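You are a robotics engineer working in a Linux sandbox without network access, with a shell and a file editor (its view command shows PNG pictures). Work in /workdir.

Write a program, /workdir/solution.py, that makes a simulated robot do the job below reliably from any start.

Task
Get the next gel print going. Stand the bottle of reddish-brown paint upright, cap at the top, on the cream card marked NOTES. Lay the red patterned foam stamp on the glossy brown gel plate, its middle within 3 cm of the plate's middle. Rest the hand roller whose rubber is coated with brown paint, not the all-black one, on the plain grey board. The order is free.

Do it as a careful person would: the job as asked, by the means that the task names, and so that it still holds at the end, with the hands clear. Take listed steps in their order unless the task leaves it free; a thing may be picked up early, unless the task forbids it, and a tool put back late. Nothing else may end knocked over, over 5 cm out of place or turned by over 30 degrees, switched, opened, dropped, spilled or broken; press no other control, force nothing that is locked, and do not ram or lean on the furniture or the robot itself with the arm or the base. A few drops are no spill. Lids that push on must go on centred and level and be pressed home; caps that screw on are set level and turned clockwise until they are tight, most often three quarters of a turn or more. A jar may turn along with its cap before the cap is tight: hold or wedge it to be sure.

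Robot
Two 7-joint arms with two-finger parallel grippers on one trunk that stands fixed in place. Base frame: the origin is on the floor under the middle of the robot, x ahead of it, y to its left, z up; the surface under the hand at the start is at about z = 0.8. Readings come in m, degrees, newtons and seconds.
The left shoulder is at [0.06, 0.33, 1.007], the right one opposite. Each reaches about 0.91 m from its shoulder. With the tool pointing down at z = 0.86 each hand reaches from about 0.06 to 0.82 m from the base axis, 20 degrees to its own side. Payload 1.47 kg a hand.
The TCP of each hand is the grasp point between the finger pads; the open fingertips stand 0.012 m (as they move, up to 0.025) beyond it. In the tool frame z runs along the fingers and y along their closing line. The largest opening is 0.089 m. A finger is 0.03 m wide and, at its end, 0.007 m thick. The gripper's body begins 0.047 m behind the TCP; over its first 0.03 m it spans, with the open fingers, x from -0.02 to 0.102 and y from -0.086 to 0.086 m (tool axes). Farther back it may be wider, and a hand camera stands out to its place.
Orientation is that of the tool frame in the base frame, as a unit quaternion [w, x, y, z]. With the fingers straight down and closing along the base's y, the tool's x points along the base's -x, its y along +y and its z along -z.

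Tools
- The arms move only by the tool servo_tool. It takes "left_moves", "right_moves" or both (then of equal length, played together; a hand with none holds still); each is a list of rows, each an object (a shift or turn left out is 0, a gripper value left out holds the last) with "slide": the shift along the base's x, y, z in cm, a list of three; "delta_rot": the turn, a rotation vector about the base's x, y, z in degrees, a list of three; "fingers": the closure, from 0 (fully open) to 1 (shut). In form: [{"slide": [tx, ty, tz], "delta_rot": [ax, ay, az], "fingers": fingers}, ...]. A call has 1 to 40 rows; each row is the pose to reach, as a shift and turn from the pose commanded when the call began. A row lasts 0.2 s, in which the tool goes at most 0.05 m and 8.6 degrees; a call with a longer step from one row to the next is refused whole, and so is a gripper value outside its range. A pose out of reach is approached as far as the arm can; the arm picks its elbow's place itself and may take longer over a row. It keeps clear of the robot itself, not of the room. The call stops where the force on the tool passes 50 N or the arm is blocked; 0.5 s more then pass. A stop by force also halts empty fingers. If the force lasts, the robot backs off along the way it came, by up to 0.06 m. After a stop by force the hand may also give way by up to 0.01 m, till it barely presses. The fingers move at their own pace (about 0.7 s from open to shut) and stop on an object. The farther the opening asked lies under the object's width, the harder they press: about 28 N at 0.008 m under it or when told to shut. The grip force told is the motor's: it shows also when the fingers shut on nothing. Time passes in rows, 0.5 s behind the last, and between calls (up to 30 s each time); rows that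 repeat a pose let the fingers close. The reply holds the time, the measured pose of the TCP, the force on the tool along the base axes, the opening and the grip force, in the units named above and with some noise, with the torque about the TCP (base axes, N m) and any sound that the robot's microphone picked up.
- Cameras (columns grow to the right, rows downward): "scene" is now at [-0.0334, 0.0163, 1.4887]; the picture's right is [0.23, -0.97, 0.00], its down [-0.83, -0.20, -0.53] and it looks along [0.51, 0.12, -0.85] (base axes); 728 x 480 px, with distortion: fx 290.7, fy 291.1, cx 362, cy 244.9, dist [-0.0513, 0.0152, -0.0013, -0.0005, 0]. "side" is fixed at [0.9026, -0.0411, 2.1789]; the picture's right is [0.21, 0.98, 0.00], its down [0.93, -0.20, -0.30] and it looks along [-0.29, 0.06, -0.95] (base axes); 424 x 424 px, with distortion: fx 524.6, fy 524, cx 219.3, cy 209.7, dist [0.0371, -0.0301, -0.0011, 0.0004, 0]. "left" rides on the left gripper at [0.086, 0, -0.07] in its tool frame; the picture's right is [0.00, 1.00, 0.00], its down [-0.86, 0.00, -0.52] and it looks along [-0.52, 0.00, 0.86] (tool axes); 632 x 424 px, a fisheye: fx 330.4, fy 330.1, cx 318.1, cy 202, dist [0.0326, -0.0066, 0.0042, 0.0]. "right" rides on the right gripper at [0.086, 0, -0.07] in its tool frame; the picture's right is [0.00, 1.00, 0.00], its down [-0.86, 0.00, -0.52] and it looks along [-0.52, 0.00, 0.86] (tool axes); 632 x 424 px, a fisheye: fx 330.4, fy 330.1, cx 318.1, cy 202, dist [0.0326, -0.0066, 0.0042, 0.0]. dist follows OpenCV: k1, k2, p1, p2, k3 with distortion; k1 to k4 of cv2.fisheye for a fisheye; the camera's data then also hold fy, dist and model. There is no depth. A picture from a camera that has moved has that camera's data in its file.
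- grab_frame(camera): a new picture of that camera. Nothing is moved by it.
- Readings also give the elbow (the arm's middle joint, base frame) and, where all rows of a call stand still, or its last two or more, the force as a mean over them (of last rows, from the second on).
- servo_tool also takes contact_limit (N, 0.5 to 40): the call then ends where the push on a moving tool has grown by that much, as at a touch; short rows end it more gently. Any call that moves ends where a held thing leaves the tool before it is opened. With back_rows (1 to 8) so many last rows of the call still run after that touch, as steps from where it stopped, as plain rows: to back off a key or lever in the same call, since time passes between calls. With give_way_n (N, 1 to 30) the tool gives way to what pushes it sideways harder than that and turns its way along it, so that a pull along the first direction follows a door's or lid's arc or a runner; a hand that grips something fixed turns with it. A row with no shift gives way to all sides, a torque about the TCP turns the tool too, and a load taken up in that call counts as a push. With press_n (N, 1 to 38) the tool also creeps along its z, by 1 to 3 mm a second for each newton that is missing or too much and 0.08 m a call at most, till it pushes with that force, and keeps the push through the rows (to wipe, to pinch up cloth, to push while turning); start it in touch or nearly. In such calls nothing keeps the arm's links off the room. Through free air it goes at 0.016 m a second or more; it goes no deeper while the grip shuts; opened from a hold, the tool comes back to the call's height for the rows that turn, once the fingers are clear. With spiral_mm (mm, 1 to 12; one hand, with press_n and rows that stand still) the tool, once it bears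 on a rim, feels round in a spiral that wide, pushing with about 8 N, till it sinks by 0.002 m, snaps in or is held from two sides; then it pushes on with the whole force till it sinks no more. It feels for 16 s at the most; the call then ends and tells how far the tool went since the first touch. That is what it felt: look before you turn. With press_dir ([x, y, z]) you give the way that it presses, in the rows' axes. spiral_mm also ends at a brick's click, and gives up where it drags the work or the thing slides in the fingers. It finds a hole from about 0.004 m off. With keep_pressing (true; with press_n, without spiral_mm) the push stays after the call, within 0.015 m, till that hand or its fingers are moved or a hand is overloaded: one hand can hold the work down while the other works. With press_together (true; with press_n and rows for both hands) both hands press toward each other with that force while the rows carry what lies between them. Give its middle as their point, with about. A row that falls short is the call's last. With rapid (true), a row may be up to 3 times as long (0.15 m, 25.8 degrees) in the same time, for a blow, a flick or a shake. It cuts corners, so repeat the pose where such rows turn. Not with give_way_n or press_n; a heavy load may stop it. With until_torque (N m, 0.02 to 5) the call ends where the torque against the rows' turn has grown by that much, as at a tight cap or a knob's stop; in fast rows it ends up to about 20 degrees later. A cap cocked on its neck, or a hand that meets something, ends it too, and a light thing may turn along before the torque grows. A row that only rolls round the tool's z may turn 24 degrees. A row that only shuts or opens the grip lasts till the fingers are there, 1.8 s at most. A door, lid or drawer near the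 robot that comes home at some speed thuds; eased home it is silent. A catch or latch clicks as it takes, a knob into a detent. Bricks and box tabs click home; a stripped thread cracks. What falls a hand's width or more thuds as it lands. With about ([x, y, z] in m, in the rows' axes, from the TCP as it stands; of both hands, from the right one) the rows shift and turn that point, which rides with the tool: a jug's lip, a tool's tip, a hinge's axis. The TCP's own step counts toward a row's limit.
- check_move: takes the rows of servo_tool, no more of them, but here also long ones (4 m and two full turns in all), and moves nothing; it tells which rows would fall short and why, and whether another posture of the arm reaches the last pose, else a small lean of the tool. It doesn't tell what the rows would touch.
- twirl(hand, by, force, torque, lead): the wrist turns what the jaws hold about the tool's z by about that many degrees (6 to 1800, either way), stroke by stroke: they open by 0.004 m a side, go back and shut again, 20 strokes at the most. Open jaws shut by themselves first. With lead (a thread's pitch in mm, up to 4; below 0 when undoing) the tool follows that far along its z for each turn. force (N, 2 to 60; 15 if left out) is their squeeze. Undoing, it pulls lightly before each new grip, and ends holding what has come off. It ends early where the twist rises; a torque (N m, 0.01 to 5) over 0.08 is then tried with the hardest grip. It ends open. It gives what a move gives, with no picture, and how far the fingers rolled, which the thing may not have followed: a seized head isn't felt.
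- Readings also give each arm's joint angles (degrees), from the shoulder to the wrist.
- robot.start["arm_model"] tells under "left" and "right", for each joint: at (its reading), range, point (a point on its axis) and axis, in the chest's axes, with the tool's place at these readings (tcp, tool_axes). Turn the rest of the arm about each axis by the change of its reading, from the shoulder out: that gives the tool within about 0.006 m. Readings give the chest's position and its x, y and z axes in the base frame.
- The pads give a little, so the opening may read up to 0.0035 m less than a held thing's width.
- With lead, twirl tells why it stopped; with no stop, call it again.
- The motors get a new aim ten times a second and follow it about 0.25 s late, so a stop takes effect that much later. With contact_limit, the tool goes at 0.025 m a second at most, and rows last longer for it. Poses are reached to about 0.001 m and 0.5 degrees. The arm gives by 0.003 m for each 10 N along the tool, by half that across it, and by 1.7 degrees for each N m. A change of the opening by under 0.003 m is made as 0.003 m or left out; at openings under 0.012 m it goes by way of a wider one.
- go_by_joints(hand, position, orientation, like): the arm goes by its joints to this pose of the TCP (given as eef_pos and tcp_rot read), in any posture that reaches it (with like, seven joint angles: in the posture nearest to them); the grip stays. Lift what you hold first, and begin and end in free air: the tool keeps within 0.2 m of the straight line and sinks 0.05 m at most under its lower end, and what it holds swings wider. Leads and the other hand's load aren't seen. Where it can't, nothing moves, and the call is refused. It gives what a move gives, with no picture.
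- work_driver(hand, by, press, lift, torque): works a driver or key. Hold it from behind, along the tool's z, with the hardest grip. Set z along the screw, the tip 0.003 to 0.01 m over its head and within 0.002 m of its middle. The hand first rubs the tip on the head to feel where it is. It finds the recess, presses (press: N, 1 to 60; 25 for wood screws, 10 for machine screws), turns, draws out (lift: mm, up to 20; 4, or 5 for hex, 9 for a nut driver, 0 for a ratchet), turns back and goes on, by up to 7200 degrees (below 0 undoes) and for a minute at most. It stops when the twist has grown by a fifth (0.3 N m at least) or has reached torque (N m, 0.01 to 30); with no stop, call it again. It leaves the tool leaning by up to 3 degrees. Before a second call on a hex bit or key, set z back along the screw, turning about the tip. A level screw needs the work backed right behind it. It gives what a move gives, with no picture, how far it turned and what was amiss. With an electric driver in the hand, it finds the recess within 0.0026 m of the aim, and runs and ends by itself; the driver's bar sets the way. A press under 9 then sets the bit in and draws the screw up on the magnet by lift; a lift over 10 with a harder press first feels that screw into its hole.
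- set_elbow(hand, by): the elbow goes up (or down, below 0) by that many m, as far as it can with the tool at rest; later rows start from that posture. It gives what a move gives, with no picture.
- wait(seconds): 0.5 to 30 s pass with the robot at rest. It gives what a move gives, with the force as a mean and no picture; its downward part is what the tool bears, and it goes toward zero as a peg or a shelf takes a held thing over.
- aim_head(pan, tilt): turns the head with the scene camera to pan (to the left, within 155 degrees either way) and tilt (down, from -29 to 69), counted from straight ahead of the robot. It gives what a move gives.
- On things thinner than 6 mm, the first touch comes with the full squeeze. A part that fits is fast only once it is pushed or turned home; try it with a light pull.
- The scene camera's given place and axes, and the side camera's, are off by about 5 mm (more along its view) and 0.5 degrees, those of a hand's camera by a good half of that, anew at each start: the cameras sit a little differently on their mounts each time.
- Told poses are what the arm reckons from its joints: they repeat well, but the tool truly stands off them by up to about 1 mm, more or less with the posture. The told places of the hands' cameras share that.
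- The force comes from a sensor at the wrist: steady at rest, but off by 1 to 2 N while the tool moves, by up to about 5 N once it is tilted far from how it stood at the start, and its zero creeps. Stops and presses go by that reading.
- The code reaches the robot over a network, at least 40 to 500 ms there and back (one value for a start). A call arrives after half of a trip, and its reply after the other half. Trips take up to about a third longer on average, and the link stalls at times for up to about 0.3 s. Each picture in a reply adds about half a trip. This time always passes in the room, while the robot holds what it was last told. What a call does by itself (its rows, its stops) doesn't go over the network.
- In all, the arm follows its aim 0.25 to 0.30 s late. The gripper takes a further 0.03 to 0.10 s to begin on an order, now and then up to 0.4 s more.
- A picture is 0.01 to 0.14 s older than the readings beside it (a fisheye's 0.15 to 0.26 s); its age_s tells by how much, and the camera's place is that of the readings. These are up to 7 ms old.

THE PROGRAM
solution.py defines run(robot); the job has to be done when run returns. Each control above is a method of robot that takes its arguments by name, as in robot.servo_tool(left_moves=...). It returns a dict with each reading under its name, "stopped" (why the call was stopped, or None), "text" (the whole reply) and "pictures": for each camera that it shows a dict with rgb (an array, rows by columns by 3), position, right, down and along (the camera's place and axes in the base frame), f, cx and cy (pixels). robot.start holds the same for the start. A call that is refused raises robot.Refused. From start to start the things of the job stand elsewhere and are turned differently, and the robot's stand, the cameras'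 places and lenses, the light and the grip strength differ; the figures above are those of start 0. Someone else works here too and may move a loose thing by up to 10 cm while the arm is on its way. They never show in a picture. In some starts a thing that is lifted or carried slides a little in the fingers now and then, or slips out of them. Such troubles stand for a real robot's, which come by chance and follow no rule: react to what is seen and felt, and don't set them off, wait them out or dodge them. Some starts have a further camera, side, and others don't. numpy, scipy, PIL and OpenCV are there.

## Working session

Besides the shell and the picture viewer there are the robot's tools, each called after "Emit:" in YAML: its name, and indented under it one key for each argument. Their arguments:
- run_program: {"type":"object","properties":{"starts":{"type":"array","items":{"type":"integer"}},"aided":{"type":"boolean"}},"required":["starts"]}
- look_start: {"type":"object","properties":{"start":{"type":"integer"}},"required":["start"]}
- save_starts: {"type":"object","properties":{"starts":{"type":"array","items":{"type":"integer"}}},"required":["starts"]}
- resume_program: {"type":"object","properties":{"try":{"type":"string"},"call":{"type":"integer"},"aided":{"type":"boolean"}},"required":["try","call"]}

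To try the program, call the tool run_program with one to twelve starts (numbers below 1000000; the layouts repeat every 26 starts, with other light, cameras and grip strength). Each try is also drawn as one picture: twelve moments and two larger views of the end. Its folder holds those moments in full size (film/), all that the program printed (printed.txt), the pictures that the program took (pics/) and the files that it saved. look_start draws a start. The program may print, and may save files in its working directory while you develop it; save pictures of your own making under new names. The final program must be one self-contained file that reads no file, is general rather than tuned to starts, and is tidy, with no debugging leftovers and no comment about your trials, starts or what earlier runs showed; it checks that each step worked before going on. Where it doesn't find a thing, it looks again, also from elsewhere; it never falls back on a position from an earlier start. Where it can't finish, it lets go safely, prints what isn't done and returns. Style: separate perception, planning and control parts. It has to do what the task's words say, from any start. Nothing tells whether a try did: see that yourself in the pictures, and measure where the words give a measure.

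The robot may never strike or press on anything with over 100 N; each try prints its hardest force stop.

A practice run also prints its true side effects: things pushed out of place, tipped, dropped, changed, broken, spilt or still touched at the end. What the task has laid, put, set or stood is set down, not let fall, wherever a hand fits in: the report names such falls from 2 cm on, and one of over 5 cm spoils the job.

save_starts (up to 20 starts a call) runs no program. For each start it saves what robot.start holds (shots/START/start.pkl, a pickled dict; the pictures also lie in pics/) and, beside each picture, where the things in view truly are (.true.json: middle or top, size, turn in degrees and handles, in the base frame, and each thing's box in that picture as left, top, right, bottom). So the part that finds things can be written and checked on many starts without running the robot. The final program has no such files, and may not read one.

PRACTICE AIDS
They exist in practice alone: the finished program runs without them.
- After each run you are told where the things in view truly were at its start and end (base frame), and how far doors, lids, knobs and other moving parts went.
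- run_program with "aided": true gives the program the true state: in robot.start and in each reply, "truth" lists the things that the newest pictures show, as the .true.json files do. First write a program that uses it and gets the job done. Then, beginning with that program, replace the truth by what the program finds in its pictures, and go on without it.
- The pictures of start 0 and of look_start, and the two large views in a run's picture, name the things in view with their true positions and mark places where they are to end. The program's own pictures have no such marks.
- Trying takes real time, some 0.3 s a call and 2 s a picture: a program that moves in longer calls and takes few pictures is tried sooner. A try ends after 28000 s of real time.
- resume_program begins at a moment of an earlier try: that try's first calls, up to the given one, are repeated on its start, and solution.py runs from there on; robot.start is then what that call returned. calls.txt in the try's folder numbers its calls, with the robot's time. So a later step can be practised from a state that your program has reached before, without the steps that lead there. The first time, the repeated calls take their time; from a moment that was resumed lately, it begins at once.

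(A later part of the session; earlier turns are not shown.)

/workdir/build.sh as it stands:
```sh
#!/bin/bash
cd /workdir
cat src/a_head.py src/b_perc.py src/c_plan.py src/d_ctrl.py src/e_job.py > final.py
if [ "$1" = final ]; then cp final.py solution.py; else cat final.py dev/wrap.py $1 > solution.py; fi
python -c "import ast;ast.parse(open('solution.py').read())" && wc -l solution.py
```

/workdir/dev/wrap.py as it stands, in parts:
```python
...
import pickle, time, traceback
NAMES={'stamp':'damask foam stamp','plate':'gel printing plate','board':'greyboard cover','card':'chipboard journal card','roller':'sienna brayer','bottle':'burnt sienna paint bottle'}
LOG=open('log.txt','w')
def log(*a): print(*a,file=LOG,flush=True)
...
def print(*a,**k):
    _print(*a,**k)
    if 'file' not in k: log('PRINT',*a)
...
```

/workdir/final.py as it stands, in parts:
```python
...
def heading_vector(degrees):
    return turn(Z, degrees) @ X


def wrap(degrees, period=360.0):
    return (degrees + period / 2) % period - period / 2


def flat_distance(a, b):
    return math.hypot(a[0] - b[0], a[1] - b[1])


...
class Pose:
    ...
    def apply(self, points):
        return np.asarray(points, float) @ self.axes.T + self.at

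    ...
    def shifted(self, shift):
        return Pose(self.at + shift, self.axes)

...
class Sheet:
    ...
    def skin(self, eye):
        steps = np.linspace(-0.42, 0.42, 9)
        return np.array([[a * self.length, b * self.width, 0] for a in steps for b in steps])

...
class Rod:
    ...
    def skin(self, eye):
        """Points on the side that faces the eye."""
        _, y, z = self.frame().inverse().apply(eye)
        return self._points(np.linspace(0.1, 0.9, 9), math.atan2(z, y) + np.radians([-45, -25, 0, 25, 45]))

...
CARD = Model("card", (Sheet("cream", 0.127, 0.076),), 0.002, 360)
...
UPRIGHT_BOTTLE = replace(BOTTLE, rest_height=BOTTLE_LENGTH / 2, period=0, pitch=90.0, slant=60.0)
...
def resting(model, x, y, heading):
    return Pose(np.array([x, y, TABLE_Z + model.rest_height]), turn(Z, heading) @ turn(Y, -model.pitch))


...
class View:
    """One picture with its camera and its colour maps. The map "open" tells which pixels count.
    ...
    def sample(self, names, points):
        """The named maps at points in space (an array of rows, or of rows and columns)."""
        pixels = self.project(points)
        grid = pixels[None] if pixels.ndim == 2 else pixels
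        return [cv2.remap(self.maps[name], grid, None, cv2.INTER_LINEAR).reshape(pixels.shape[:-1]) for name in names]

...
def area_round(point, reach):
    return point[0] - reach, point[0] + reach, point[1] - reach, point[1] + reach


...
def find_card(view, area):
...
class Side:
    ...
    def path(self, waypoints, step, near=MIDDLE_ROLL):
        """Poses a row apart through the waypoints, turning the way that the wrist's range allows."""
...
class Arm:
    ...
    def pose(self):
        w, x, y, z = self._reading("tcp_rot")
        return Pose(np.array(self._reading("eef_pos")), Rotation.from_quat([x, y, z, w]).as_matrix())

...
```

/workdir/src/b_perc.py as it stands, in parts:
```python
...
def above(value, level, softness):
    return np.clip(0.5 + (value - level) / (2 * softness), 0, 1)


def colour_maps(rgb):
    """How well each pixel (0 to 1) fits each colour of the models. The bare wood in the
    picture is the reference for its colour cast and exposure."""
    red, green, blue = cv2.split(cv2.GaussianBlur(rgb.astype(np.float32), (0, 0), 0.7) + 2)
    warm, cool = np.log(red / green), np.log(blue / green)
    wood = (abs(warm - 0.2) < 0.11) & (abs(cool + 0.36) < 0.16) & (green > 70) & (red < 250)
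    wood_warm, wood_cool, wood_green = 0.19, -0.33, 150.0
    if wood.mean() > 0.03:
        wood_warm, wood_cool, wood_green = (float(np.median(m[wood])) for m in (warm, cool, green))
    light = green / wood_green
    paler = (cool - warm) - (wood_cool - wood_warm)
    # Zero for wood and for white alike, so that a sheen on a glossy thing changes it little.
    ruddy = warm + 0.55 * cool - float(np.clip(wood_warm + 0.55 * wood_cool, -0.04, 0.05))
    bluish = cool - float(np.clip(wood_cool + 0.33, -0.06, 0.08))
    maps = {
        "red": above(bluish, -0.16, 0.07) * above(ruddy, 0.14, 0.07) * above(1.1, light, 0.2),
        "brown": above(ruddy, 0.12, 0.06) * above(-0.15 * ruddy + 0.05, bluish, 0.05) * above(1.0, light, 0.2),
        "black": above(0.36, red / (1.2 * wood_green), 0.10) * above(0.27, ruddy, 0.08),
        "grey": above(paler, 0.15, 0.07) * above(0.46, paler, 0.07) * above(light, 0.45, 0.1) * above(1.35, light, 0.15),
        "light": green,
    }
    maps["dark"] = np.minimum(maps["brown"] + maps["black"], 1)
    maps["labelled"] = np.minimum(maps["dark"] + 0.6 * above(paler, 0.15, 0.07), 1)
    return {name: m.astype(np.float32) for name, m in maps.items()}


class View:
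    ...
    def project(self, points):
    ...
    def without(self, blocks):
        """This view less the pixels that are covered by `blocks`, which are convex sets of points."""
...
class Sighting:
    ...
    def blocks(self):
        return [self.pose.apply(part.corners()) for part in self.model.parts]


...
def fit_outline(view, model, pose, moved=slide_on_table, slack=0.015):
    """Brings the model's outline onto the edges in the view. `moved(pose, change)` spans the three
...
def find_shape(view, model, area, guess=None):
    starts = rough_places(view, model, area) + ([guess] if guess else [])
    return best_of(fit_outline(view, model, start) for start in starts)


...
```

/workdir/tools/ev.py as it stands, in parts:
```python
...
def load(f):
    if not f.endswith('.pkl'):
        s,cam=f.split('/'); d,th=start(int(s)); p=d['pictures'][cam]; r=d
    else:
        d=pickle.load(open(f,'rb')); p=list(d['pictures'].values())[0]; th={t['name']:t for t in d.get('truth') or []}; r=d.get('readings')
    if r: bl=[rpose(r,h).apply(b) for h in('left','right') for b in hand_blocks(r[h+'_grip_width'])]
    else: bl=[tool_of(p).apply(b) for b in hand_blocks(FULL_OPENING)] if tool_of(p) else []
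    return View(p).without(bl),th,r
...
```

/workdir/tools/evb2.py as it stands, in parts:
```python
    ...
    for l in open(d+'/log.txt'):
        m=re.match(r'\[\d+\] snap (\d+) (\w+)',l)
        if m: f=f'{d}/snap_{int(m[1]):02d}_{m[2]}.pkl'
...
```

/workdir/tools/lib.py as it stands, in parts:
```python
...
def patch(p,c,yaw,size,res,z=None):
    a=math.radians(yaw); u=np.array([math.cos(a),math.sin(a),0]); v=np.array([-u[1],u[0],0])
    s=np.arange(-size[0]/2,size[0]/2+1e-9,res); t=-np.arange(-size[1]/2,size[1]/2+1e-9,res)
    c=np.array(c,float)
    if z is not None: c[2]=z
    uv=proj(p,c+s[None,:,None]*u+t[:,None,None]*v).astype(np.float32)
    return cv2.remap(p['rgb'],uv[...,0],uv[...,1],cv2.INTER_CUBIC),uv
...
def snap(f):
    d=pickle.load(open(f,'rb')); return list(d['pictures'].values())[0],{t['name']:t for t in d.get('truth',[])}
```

```bash
cd /workdir; n=$(grep -n "snap 37" runs/017_start23/log.txt | head -1 | cut -d: -f1); sed -n "$((n-42)),\$p" runs/017_start23/log.txt | sed 's/ q \[.*\] ez/ ez/' | cut -c1-190
```

```text
   INHAND snap 30 thought [-12.   0.  10.] seen [-10.   0.   9.] true [-12.  -0.  11.]
[141] t329 L n32   [0.7013, -0.0603, 0.911] ez 1.201 F [-0.9, -1.1, -1.8] w 0.0575 25.9 
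      TRUE a paint bottle [0.602, -0.06, 0.829] -> [0.719, -0.073, 0.884] yaw -90.0 -> 5.0 tilt 49  in left: [-5.  1. 34.] lean 30.3
[142] t330 L n1  f0.00 [0.7019, -0.0606, 0.9116] ez 1.2001 F [-0.7, -0.9, 2.0] w 0.0887 0.0 
      TRUE a paint bottle [0.719, -0.073, 0.884] -> [0.713, -0.118, 0.829] yaw 5.0 -> -37.0 tilt 90 
PRINT Setback with the bottle: SABOTAGE.
[143] t332 L n1  f0.00 [0.7019, -0.0606, 0.9116] ez 1.2001 F [-0.8, -1.1, 1.8] w 0.0887 0.0 
[144] t334 L n7   [0.664, -0.0198, 0.9697] ez 1.25 F [-0.7, -0.9, 1.7] w 0.0887 0.1 
[145] t335 L n1  f0.00 [0.6642, -0.0199, 0.9695] ez 1.25 F [-0.5, -0.9, 1.9] w 0.0887 0.0 
[146] t338 L n12   [0.6914, -0.024, 0.9998] ez 1.2259 F [-0.7, -0.7, 1.3] w 0.0887 0.0 
[148] snap 31 left
   see bottle q0.98 [ 0.711 -0.122] -126 err [0. 0.] -0.4 
[149] t343 L n9   [0.75, 0.1811, 1.0005] ez 1.242 F [-0.7, -0.8, 1.1] w 0.0887 0.0 
[151] snap 32 left
   see card q0.97 [0.779 0.158] -83 err [1. 0.] -0.6 
[152] t351 L n21   [0.2198, 0.6201, 1.0764] ez 1.2818 F [0.1, -0.5, 0.1] w 0.0887 0.2 
[153] t358 R n29   [0.6627, -0.1872, 0.9561] ez 1.2711 F [-0.8, -0.3, 0.5] w 0.0887 0.1 
[155] snap 33 right
   see bottle q0.97 [ 0.711 -0.121] -127 err [1. 1.] -0.8 
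[156] t361 R n1  f0.00 [0.6627, -0.1873, 0.9564] ez 1.2711 F [-1.0, -0.3, 0.5] w 0.0887 0.2 
[157] t363 R n6   [0.6794, -0.1627, 0.9029] ez 1.2489 F [-0.6, -0.2, 0.5] w 0.0887 0.1 
[158] t367 R n17 feel  [0.7025, -0.1335, 0.8328] ez 1.2091 F [-1.1, -0.3, 1.0] w 0.0887 0.0 
[159] t369 R n1  f1.00 [0.7026, -0.1339, 0.8327] ez 1.209 F [-1.0, -0.3, 1.6] w 0.0575 25.5 
[161] snap 34 right
   INHAND snap 34 thought [-12.   0.  11.] seen [-10.   0.   7.] true [-11.   1.  10.]
[162] t377 R n40   [0.6593, -0.091, 0.8877] ez 1.2421 F [-1.1, -0.5, 1.4] w 0.0 17.8 STOP 25 (right hand): the held thing left the tool; the comm
      TRUE a paint bottle [0.713, -0.118, 0.829] -> [0.7, -0.075, 0.829] yaw -37.0 -> 8.0 tilt 90 
PRINT Setback with the bottle: the right arm was stopped in row 25 (right hand): the held thing left the tool; the commanded pose is now the measured one.
[163] t378 R n1  f0.61 [0.6594, -0.0915, 0.8875] ez 1.2421 F [-1.5, -0.8, 1.1] w 0.0347 0.0 
[164] t381 R n7   [0.617, -0.124, 0.9469] ez 1.2761 F [-0.7, -0.6, 1.0] w 0.0347 0.1 
[165] t382 R n1  f0.00 [0.6172, -0.1238, 0.947] ez 1.2761 F [-0.9, -0.6, 1.0] w 0.0884 0.1 
[166] t387 R n22   [0.2195, -0.6203, 1.0769] ez 1.12 F [-0.1, 0.4, -0.4] w 0.0884 0.0 
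[167] t392 GBJ right [-18, -35, -31, 125, -17, 86, -72] 
[168] t397 R n21   [0.6283, -0.0559, 1.0] ez 1.239 F [-1.0, -0.1, -0.6] w 0.0884 0.2 
[170] snap 35 right
   see bottle q0.98 [ 0.7  -0.08] -82 err [-1. -1.] 0.2 
[171] t404 R n21   [0.2198, -0.6198, 1.0778] ez 1.2751 F [0.3, 0.3, -0.7] w 0.0884 0.0 
[172] t409 L n21   [0.7499, 0.1816, 1.0004] ez 1.242 F [-0.4, -1.2, 1.3] w 0.0887 0.1 
[174] snap 36 left
   see card q0.96 [0.779 0.158] -83 err [ 1. -0.] -0.6 
[175] t417 L n21   [0.2193, 0.6206, 1.077] ez 1.281 F [0.0, -0.4, 0.2] w 0.0887 0.1 
[176] t423 R n23   [0.7108, -0.1606, 0.9555] ez 1.1808 F [-0.4, -0.2, 0.6] w 0.0884 0.0 
[178] snap 37 right
   see bottle q0.84 [ 0.699 -0.078] -82 err [-1.  1.] 0.2 
[179] t426 R n1  f0.00 [0.7111, -0.1605, 0.9554] ez 1.1801 F [-0.2, -0.2, 0.5] w 0.0884 0.1 
[180] t428 R n6   [0.7068, -0.1311, 0.9037] ez 1.1751 F [0.1, -0.2, 0.7] w 0.0884 0.0 
[181] t432 R n18 feel  [0.7018, -0.0924, 0.8328] ez 1.1549 F [0.1, -0.2, 0.5] w 0.0884 0.1 
[182] t434 R n1  f1.00 [0.7014, -0.0928, 0.833] ez 1.1549 F [0.8, 0.6, 0.9] w 0.0575 26.0 
[184] snap 38 right
   INHAND snap 38 thought [-11.   0.  10.] seen [-9.  0.  6.] true [-10.  -0.  10.]
[185] t445 R n40   [0.7068, -0.0756, 0.917] ez 1.2021 F [-3.1, -1.6, 3.8] w 0.0581 26.0 
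      TRUE a paint bottle [0.699, -0.075, 0.829] -> [0.726, -0.064, 0.868] yaw 8.0 -> 158.0 tilt 0  in right: [-33.  -0.  43.] lean 28.4
[186] t449 R n14   [0.7771, 0.1583, 0.9184] ez 1.0771 F [-1.8, -3.0, 4.5] w 0.0581 25.9 
      TRUE a paint bottle [0.726, -0.064, 0.868] -> [0.796, 0.169, 0.868] yaw 158.0 -> 158.0 tilt 1  in right: [-34.  -0.  43.] lean 27.6
      TRUE d journal card [0.778, 0.158, 0.801] -> [0.79, 0.261, 0.801] yaw -82.0 -> -81.0 tilt 0 
[188] snap 39 right
   INHAND snap 39 thought [-9.  0.  6.] seen [-27.   0.  34.] true [-30.  -0.  41.]
[189] t453 R n7   [0.7643, 0.1486, 0.9438] ez 1.1149 F [-1.6, -1.3, -1.4] w 0.0581 26.3 
      TRUE a paint bottle [0.796, 0.169, 0.868] -> [0.783, 0.16, 0.893] yaw 158.0 -> 158.0 tilt 0  in right: [-34.  -0.  43.] lean 28.5
[191] snap 40 right
   INHAND snap 40 thought [-27.   0.  34.] seen [-28.   0.  34.] true [-30.  -0.  41.]
[192] t459 R n26 feel  [0.7645, 0.149, 0.9183] ez 1.1018 F [-1.5, -1.2, 1.3] w 0.0581 25.8 STOP 17 (right hand): the force on the tool changed by as mu
      TRUE a paint bottle [0.783, 0.16, 0.893] -> [0.783, 0.161, 0.868] yaw 158.0 -> 158.0 tilt 0  in right: [-34.  -1.  43.] lean 28.3
[193] t460 R n1  f0.00 [0.7645, 0.149, 0.9183] ez 1.1018 F [-1.6, -1.2, 1.4] w 0.0887 0.2 
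[194] t463 R n8   [0.6885, 0.1046, 0.9655] ez 1.204 F [-1.7, -0.9, 1.1] w 0.0887 0.0 
[195] t464 R n1  f0.00 [0.6886, 0.1048, 0.9654] ez 1.204 F [-1.8, -1.0, 1.3] w 0.0887 0.0 
[196] t470 R n25   [0.219, -0.6197, 1.0769] ez 1.2009 F [-0.1, -0.1, -0.5] w 0.0887 0.0 
[197] t472 GBJ right [-18, -35, -31, 125, -17, 86, -72] 
[198] t477 L n22   [0.6533, 0.0549, 1.0001] ez 1.232 F [0.5, -0.3, 0.4] w 0.0887 0.1 
[200] snap 41 left
   see bottle^ q0.76 [0.784 0.16 ] 4 err [ 1. -1.] 0.0 
[201] t484 L n22   [0.7499, 0.1821, 1.0003] ez 1.239 F [-0.5, -0.7, 1.3] w 0.0887 0.1 
[203] snap 42 left
   see card q0.71 [ 0.596 -0.092] 84 err [-194. -353.] 165.3 REJECTED
[204] t490 L n10   [0.501, 0.1757, 0.9994] ez 1.2969 F [-0.2, -0.8, 1.3] w 0.0887 0.0 
[206] snap 43 left
   see stamp^ q0.94 [0.529 0.151] 90 err [0. 0.] -0.2 
[207] t493 L n2   [0.5007, 0.1737, 1.0005] ez 1.297 F [-0.3, -0.7, 1.4] w 0.0887 0.0 
[209] snap 44 left
   see plate q0.88 [0.53  0.151] -0 err [-0.  1.] -0.3 
[210] t500 L n17   [0.2199, 0.62, 1.0767] ez 1.2862 F [0.4, -0.3, 0.2] w 0.0887 0.1 
[211] t503 R n12   [0.3843, -0.3172, 0.9999] ez 1.2559 F [-0.3, -0.7, 1.1] w 0.0887 0.0 
[213] snap 45 right
   see roller q0.98 [ 0.4   -0.286] 15 err [ 1. -0.] -0.6 
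[214] t506 R n2   [0.3822, -0.3188, 0.9998] ez 1.253 F [-0.3, -0.7, 1.3] w 0.0887 0.0 
[216] snap 46 right
   see board q1.00 [ 0.401 -0.287] 15 err [ 0. -1.] -0.5 
[217] t511 R n12   [0.2196, -0.6207, 1.0773] ez 1.272 F [-0.3, 0.1, -0.4] w 0.0887 0.1 
PRINT Done: stamp, roller and bottle are in their places.
```

```bash
cd /workdir; cat tools/tile.py; cat tools/lib.py; python - <<'E'
import pickle,cv2,numpy as np
ims=[]
for f in ['snap_36_left','snap_41_left','snap_42_left','snap_39_right']:
    r=pickle.load(open(f'runs/017_start23/{f}.pkl','rb')); p=list(r['pictures'].values())[0]; ims.append(np.asarray(p['rgb'])[...,2::-1])
cv2.imwrite('view/t.png',np.vstack([np.hstack(ims[:2]),np.hstack(ims[2:])]))
E
```

```text
import sys,cv2,numpy as np,os,pickle
nc=int(sys.argv[1]); sc=float(sys.argv[2]); fs=sys.argv[3:]
ims=[]
for f in fs:
    if f.endswith('.pkl'):
        d=pickle.load(open(f,'rb')); p=list(d['pictures'].values())[0] if 'pictures' in d else d
        im=p['rgb'][:,:,::-1].copy()
    else: im=cv2.imread(f)
    im=cv2.resize(im,None,fx=sc,fy=sc,interpolation=cv2.INTER_AREA if sc<1 else cv2.INTER_CUBIC)
    cv2.putText(im,'/'.join(f.split('/')[-3:]).replace('/pics','').replace('runs/','')[-40:],(5,15),0,0.5,(0,255,0),1); ims.append(im)
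h=max(i.shape[0] for i in ims); w=max(i.shape[1] for i in ims)
nr=-(-len(ims)//nc)
M=np.zeros((h*nr,w*nc,3),np.uint8)
for k,im in enumerate(ims): M[k//nc*h:k//nc*h+im.shape[0],k%nc*w:k%nc*w+im.shape[1]]=im
cv2.imwrite('view/t.png',M)
import pickle,json,glob,os,math
import numpy as np,cv2
def proj(p,P):
    X=(np.asarray(P,float)-p['position'])@np.array([p['right'],p['down'],p['along']]).T
    x,y,z=X[...,0],X[...,1],X[...,2]; k=p['dist']
    if p['model']=='fisheye':
        r=np.hypot(x,y)+1e-12; t=np.arctan2(r,z); t2=t*t
        s=t*(1+t2*(k[0]+t2*(k[1]+t2*(k[2]+t2*k[3]))))/r; u,v=x*s,y*s
    else:
        a,b=x/z,y/z; r2=a*a+b*b; s=1+r2*(k[0]+r2*(k[1]+r2*k[4]))
        u=a*s+2*k[2]*a*b+k[3]*(r2+2*a*a); v=b*s+k[2]*(r2+2*b*b)+2*k[3]*a*b
    return np.stack([u*p['f']+p['cx'],v*p['fy']+p['cy']],-1)
def patch(p,c,yaw,size,res,z=None):
    a=math.radians(yaw); u=np.array([math.cos(a),math.sin(a),0]); v=np.array([-u[1],u[0],0])
    s=np.arange(-size[0]/2,size[0]/2+1e-9,res); t=-np.arange(-size[1]/2,size[1]/2+1e-9,res)
    c=np.array(c,float)
    if z is not None: c[2]=z
    uv=proj(p,c+s[None,:,None]*u+t[:,None,None]*v).astype(np.float32)
    return cv2.remap(p['rgb'],uv[...,0],uv[...,1],cv2.INTER_CUBIC),uv
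def start(s):
    d=pickle.load(open(f'shots/{s}/start.pkl','rb')); th={}
    for f in glob.glob(f'shots/{s}/pics/*.true.json'):
        for t in json.load(open(f))['things']: th[t['name']]=t
    return d,th
def snap(f):
    d=pickle.load(open(f,'rb')); return list(d['pictures'].values())[0],{t['name']:t for t in d.get('truth',[])}
```

View /workdir/view/t.png

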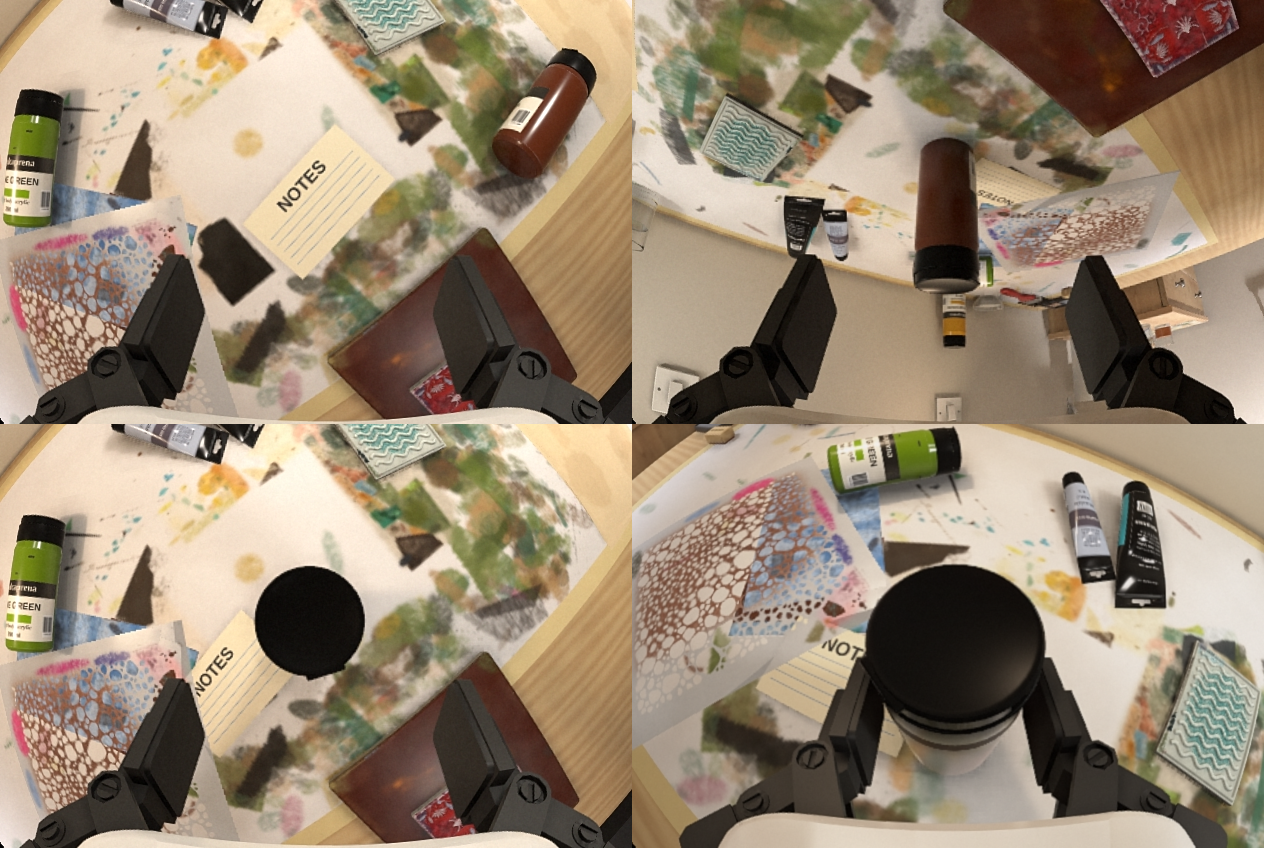

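```bash
cd /workdir; cat > tools/rules.py <<'E'
import sys,glob,re,pickle; sys.path.insert(0,'.'); sys.path.insert(0,'tools')
from final import *
import lib
ims=[];acc=[]
for run in sorted(glob.glob('runs/01[45]_*')):
    L=open(run+'/log.txt').read().split('\n')
    for i,l in enumerate(L):
        if 'see card' in l and 'REJ' not in l and 'none' not in l and 'scene' not in L[i-1] and 'snap' in L[i-1]:
            m=re.search(r'snap (\d+) (\w+)',L[i-1]); p,th=lib.snap(f'{run}/snap_{int(m[1]):02d}_{m[2]}.pkl')
            v=View(p); t=th['chipboard journal card']; s=find_card(v,area_round(t['centre'],0.1))
            im,_=lib.patch(p,s.pose.at,s.pose.heading,(0.16,0.11),0.0005); ims.append(im[...,::-1]); acc.append(im[...,1]/np.median(im[60:160,60:260,1])); break
M=np.vstack([np.hstack(ims[i:i+4]) for i in (0,4,8)]); cv2.imwrite('view/t.png',M)
A=np.mean(acc,0); prof=A[:,100:220].mean(1); ys=0.055-np.arange(len(prof))*0.0005
for k in range(90,190):
    if prof[k]<prof[k-1] and prof[k]<=prof[k+1] and prof[k]<0.97: 
        w=np.maximum(np.median(prof[90:180])+0.02-prof[k-5:k+6],0); print('rule',round(float(w@ys[k-5:k+6]/w.sum())*1000,1),prof[k].round(2),w.sum()*0.5)
        row=A[k]-(A[k-8]+A[k+8])/2; idx=np.where(row<row[100:220].mean()/2)[0]; print(' x',(idx.min()*0.5-80,idx.max()*0.5-80))
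E
python tools/rules.py
```

```text
rule 8.5 0.93 0.24214751447818655
 x (np.float64(-55.0), np.float64(55.0))
rule 0.3 0.93 0.24294334327752098
 x (np.float64(-55.0), np.float64(55.0))
rule -8.1 0.93 0.24800380360524038
 x (np.float64(-55.0), np.float64(55.0))
rule -16.4 0.93 0.2529848007419308
 x (np.float64(-55.5), np.float64(55.0))
rule -24.6 0.93 0.25928752459400306
 x (np.float64(-55.5), np.float64(55.0))
```

View /workdir/view/t.png

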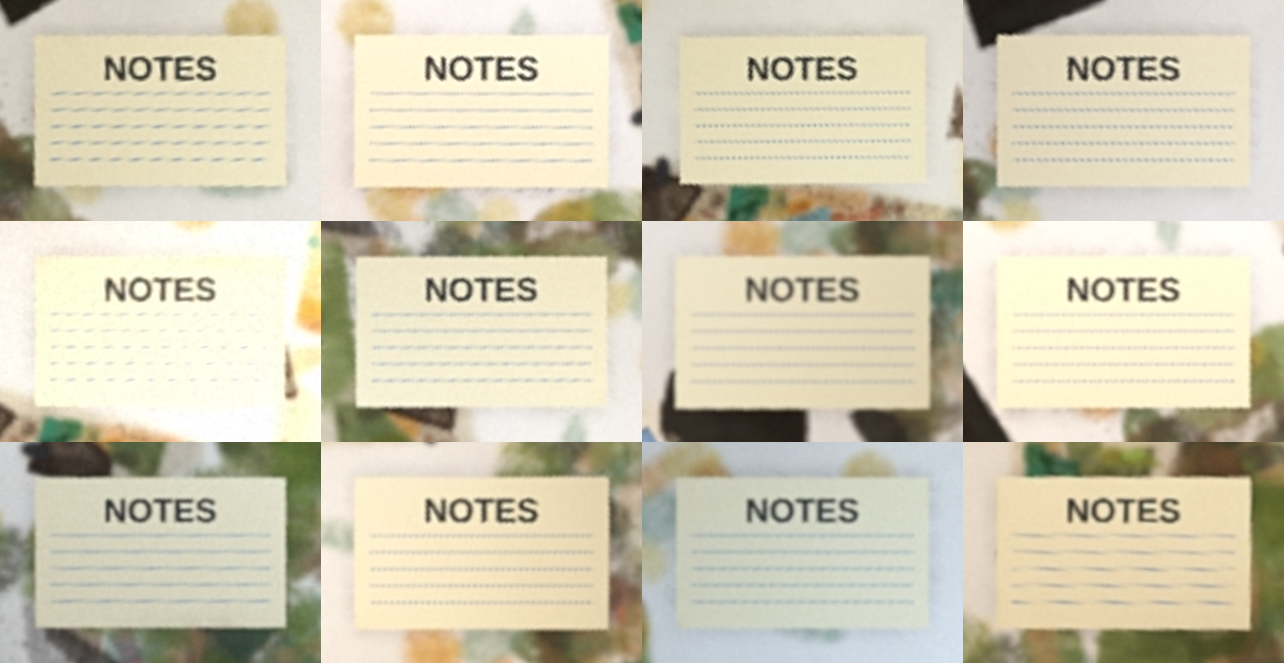

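```bash
cd /workdir; python - <<'E'
import re
s=open('src/b_perc.py').read()
s=s.replace('''    maps = {
        "red"''','''    bright = green >= np.percentile(green, 80)      # the white mat, where it is in view
    yellower = float(np.percentile(cool[bright], 75)) - cool
    maps = {
        "cream": above(yellower, 0.07, 0.04) * above(green / float(np.median(green[bright])), 0.68, 0.08),
        "red"''')
open('src/b_perc.py','w').write(s)
E
./build.sh; cat > tools/evc.py <<'E'
import sys,glob,re,pickle; sys.path.insert(0,'.'); sys.path.insert(0,'tools')
from final import *
import lib
ims=[]
for run in sorted(glob.glob('runs/01[4567]_*')):
    L=open(run+'/log.txt').read().split('\n')
    for i,l in enumerate(L):
        if 'see bottle^' in l and 'REJ' not in l and 'scene' not in L[i-1] and 'snap' in L[i-1]:
            m=re.search(r'snap (\d+) (\w+)',L[i-1]); f=f'{run}/snap_{int(m[1]):02d}_{m[2]}.pkl'; p,th=lib.snap(f)
            if 'chipboard journal card' not in th: print(f,'no card'); continue
            t=th['chipboard journal card']; b=th['burnt sienna paint bottle']['centre']
            v=View(p); bs=Sighting(UPRIGHT_BOTTLE,resting(UPRIGHT_BOTTLE,b[0],b[1],0),1); v=v.without(bs.blocks())
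            g=resting(CARD,*t['centre'][:2],t['yaw']); s=find_shape(v,CARD,area_round(b,0.2),g)
            neg=[fit_outline(v,CARD,g.shifted(0.1*heading_vector(a))).quality for a in range(0,360,45)]
            print(f[5:],f'q{s.quality:.2f}',np.round((s.pose.at-g.at)[:2]*1000),f'{wrap(s.pose.heading-g.heading,180):.0f}','neg',round(max(neg),2))
            c=v.project(g.at).astype(int); x0,y0=np.clip(c[0]-100,0,432),np.clip(c[1]-70,0,284)
            ims.append(np.hstack([p['rgb'][y0:y0+140,x0:x0+200,::-1],np.repeat((v.maps['cream']*255*(0.5+0.5*v.maps['open']))[y0:y0+140,x0:x0+200,None],3,2).astype(np.uint8)]))
ims+=[ims[0]*0]*(-len(ims)%3)
cv2.imwrite('view/t.png',np.vstack([np.hstack(ims[i:i+3]) for i in range(0,len(ims),3)]))
E
python tools/evc.py
```

```text
1314 solution.py
014_start1/snap_21_left.pkl q0.81 [-3. -1.] -0 neg 0.23
014_start3/snap_24_left.pkl q0.75 [3. 0.] -1 neg 0.19
014_start3/snap_26_left.pkl q0.89 [1. 2.] -1 neg 0.14
014_start3/snap_29_left.pkl q0.60 [ 3. -0.] -1 neg 0.29
014_start4/snap_22_left.pkl q0.79 [-3. -5.] 2 neg 0.23
014_start5/snap_21_left.pkl q0.80 [-3. -4.] 1 neg 0.35
015_start10/snap_28_left.pkl q0.43 [-6. -3.] 1 neg 0.22
015_start11/snap_24_left.pkl q0.72 [-0. -4.] -1 neg 0.16
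015_start13/snap_21_left.pkl q0.77 [-2. -4.] -0 neg 0.21
015_start14/snap_21_left.pkl q0.72 [-2. -1.] -0 neg 0.22
015_start15/snap_28_right.pkl q0.72 [ 4. -1.] -1 neg 0.24
015_start18/snap_19_left.pkl q0.74 [-2.  0.] 0 neg 0.19
015_start8/snap_21_left.pkl q0.57 [1. 1.] 0 neg 0.35
015_start9/snap_21_right.pkl q0.74 [5. 1.] 0 neg 0.35
016_start12/snap_35_left.pkl q0.33 [ 2. -0.] 1 neg 0.13
016_start16/snap_28_left.pkl q0.68 [-4. -2.] -0 neg 0.4
016_start16/snap_30_left.pkl q0.97 [2. 1.] 1 neg 0.27
016_start16/snap_33_left.pkl q0.69 [0. 1.] 0 neg 0.21
016_start17/snap_30_left.pkl q0.98 [-7. -6.] 0 neg 0.17
016_start17/snap_32_left.pkl q0.41 [ 118. -378.] 42 neg 0.03
016_start17/snap_35_left.pkl q0.41 [176.  31.] 83 neg 0.18
016_start20/snap_28_left.pkl q0.76 [ 0. -1.] -1 neg 0.51
017_start21/snap_32_right.pkl q0.87 [-5. -1.] -1 neg 0.2
017_start21/snap_34_left.pkl q0.69 [7. 8.] -0 neg 0.28
017_start21/snap_37_left.pkl q0.32 [-6.  1.] 4 neg 0.27
017_start22/snap_31_left.pkl q0.51 [0. 2.] 1 neg 0.18
017_start23/snap_41_left.pkl q0.62 [  1. -16.] 0 neg 0.2
```

View /workdir/view/t.png

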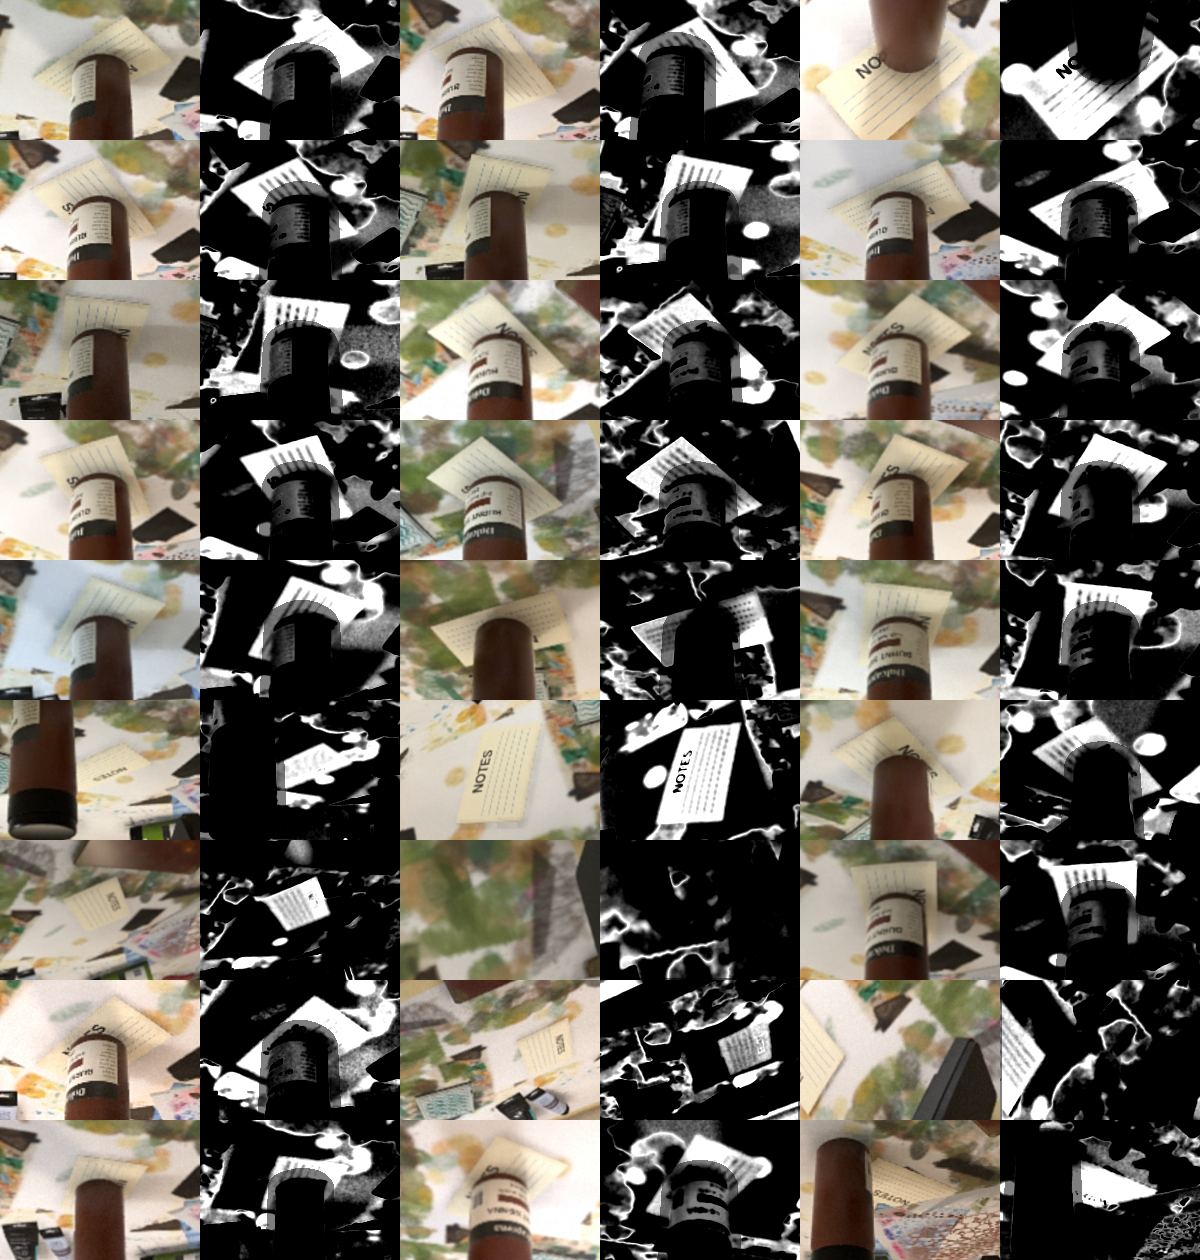

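```bash
cd /workdir; cat > tools/evc2.py <<'E'
import sys,glob,re,pickle; sys.path.insert(0,'.'); sys.path.insert(0,'tools')
from final import *
import lib
for run in sorted(glob.glob('runs/01[4567]_*')):
    L=open(run+'/log.txt').read().split('\n')
    for i,l in enumerate(L):
        if 'see bottle^' in l and 'REJ' not in l and 'scene' not in L[i-1] and 'snap' in L[i-1]:
            m=re.search(r'snap (\d+) (\w+)',L[i-1]); f=f'{run}/snap_{int(m[1]):02d}_{m[2]}.pkl'; p,th=lib.snap(f)
            if 'chipboard journal card' not in th: continue
            t=th['chipboard journal card']; b=th['burnt sienna paint bottle']['centre']
            if flat_distance(b,t['centre'])>0.02: continue
            v=View(p); bs=Sighting(UPRIGHT_BOTTLE,resting(UPRIGHT_BOTTLE,b[0],b[1],0),1); v=v.without(bs.blocks())
            red, green, blue = cv2.split(cv2.GaussianBlur(p['rgb'].astype(np.float32), (0, 0), 0.7) + 2)
            warm, cool = np.log(red / green), np.log(blue / green)
            bright = green >= np.percentile(green, 80); wc=np.percentile(cool[bright],75); wh=bright&(cool>=np.median(cool[bright])); 
            v.maps.update(a=np.float32(wc-cool),b=np.float32(warm-np.median(warm[wh])),c=np.float32(green/np.median(green[bright])))
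            g=resting(CARD,*t['centre'][:2],t['yaw']); a,b_,c,o=v.sample('a b c open'.split(),g.apply(CARD.parts[0].skin(0))); k=o>0.9
            print(f[5:-4],*[np.percentile(x[k],[10,50,90]).round(2) for x in (a,b_,c)])
E
python tools/evc2.py
```

```text
014_start1/snap_21_left [0.12 0.14 0.19] [0.04 0.05 0.09] [0.8  0.97 1.06]
014_start3/snap_29_left [0.1  0.12 0.18] [0.03 0.04 0.1 ] [0.78 0.94 1.02]
014_start4/snap_22_left [0.08 0.11 0.15] [0.02 0.04 0.06] [0.75 0.93 0.98]
014_start5/snap_21_left [0.12 0.13 0.19] [0.04 0.05 0.09] [0.76 0.93 1.03]
015_start10/snap_28_left [0.11 0.12 0.16] [0.03 0.05 0.07] [0.78 0.93 0.95]
015_start11/snap_24_left [0.07 0.11 0.15] [0.   0.02 0.07] [0.8  0.92 1.  ]
015_start13/snap_21_left [0.13 0.13 0.16] [0.04 0.04 0.07] [0.79 0.88 0.99]
015_start14/snap_21_left [0.09 0.12 0.14] [0.02 0.04 0.06] [0.84 0.88 0.99]
015_start15/snap_28_right [0.09 0.11 0.16] [0.02 0.03 0.07] [0.7  0.91 1.03]
015_start18/snap_19_left [0.11 0.13 0.2 ] [0.03 0.04 0.09] [0.7  0.87 0.95]
015_start8/snap_21_left [0.1  0.12 0.17] [0.03 0.04 0.08] [0.84 0.97 1.  ]
015_start9/snap_21_right [0.08 0.13 0.18] [0.   0.04 0.06] [0.66 0.77 0.98]
016_start12/snap_35_left [0.11 0.12 0.15] [0.03 0.04 0.06] [0.91 0.94 0.96]
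016_start16/snap_33_left [0.08 0.1  0.19] [0.01 0.02 0.07] [0.78 0.93 1.02]
016_start17/snap_35_left [0.08 0.11 0.13] [0.01 0.03 0.05] [0.83 0.88 0.93]
016_start20/snap_28_left [0.12 0.13 0.15] [0.05 0.08 0.1 ] [0.83 0.94 1.02]
017_start21/snap_37_left [0.11 0.11 0.15] [0.03 0.04 0.07] [0.92 0.94 1.  ]
017_start22/snap_31_left [0.07 0.1  0.18] [0.02 0.05 0.11] [0.8  0.93 1.  ]
```

```bash
cd /workdir; python - <<'E'
s=open('src/b_perc.py').read()
s=s.replace('''    bright = green >= np.percentile(green, 80)      # the white mat, where it is in view
    yellower = float(np.percentile(cool[bright], 75)) - cool
    maps = {
        "cream": above(yellower, 0.07, 0.04) * above(green / float(np.median(green[bright])), 0.68, 0.08),
''','''    white = green >= np.percentile(green, 80)
    white &= cool >= np.median(cool[white])
    white_warm, white_cool, white_green = (float(np.median(m[white])) for m in (warm, cool, green))
    maps = {
        "cream": (above(0.1, abs(cool - white_cool + 0.16), 0.03) * above(0.08, abs(warm - white_warm - 0.055), 0.02)
                  * above(green / white_green, 0.55, 0.08)),
''')
s=s.replace('''    """How well each pixel (0 to 1) fits each colour of the models. The bare wood in the
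    picture is the reference for its colour cast and exposure."""''','''    """How well each pixel (0 to 1) fits each colour of the models. The bare wood in the picture is
    the reference for its colour cast and exposure; cream is told from the white of the mat."""''')
open('src/b_perc.py','w').write(s)
E
./build.sh; sed -i 's/s=find_shape(v,CARD,area_round(b,0.2),g)/s=fit_outline(v,CARD,g)/' tools/evc.py; python tools/evc.py
```

```text
1316 solution.py
014_start1/snap_21_left.pkl q0.70 [-3. -1.] -1 neg 0.22
014_start3/snap_24_left.pkl q0.71 [3. 1.] -1 neg 0.2
014_start3/snap_26_left.pkl q0.87 [1. 2.] -1 neg 0.22
014_start3/snap_29_left.pkl q0.65 [ 3. -1.] -1 neg 0.24
014_start4/snap_22_left.pkl q0.75 [-3. -6.] 1 neg 0.21
014_start5/snap_21_left.pkl q0.85 [-3. -5.] 1 neg 0.32
015_start10/snap_28_left.pkl q0.50 [-6. -3.] 1 neg 0.25
015_start11/snap_24_left.pkl q0.69 [-1. -3.] 0 neg 0.21
015_start13/snap_21_left.pkl q0.80 [-2. -4.] -1 neg 0.23
015_start14/snap_21_left.pkl q0.68 [-2. -1.] -0 neg 0.2
015_start15/snap_28_right.pkl q0.78 [ 4. -0.] -0 neg 0.18
015_start18/snap_19_left.pkl q0.74 [-2.  0.] 0 neg 0.13
015_start8/snap_21_left.pkl q0.66 [0. 1.] 1 neg 0.39
015_start9/snap_21_right.pkl q0.85 [4. 2.] -0 neg 0.23
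016_start12/snap_35_left.pkl q0.36 [ 2. -0.] 1 neg 0.23
016_start16/snap_28_left.pkl q0.78 [-4. -1.] 1 neg 0.42
016_start16/snap_30_left.pkl q0.97 [2. 1.] 1 neg 0.25
016_start16/snap_33_left.pkl q0.77 [-0.  1.] 0 neg 0.28
016_start17/snap_30_left.pkl q0.98 [-8. -7.] -0 neg 0.27
016_start17/snap_32_left.pkl q0.00 [0. 0.] 0 neg 0.05
016_start17/snap_35_left.pkl q0.44 [ 0. -2.] -0 neg 0.25
016_start20/snap_28_left.pkl q0.72 [ 1. -2.] -1 neg 0.36
017_start21/snap_32_right.pkl q0.96 [-5. -0.] -1 neg 0.28
017_start21/snap_34_left.pkl q0.71 [7. 7.] -0 neg 0.32
017_start21/snap_37_left.pkl q0.46 [-4. -4.] -1 neg 0.24
017_start22/snap_31_left.pkl q0.60 [0. 3.] 1 neg 0.27
017_start23/snap_41_left.pkl q0.37 [-14. -11.] -13 neg 0.19
```

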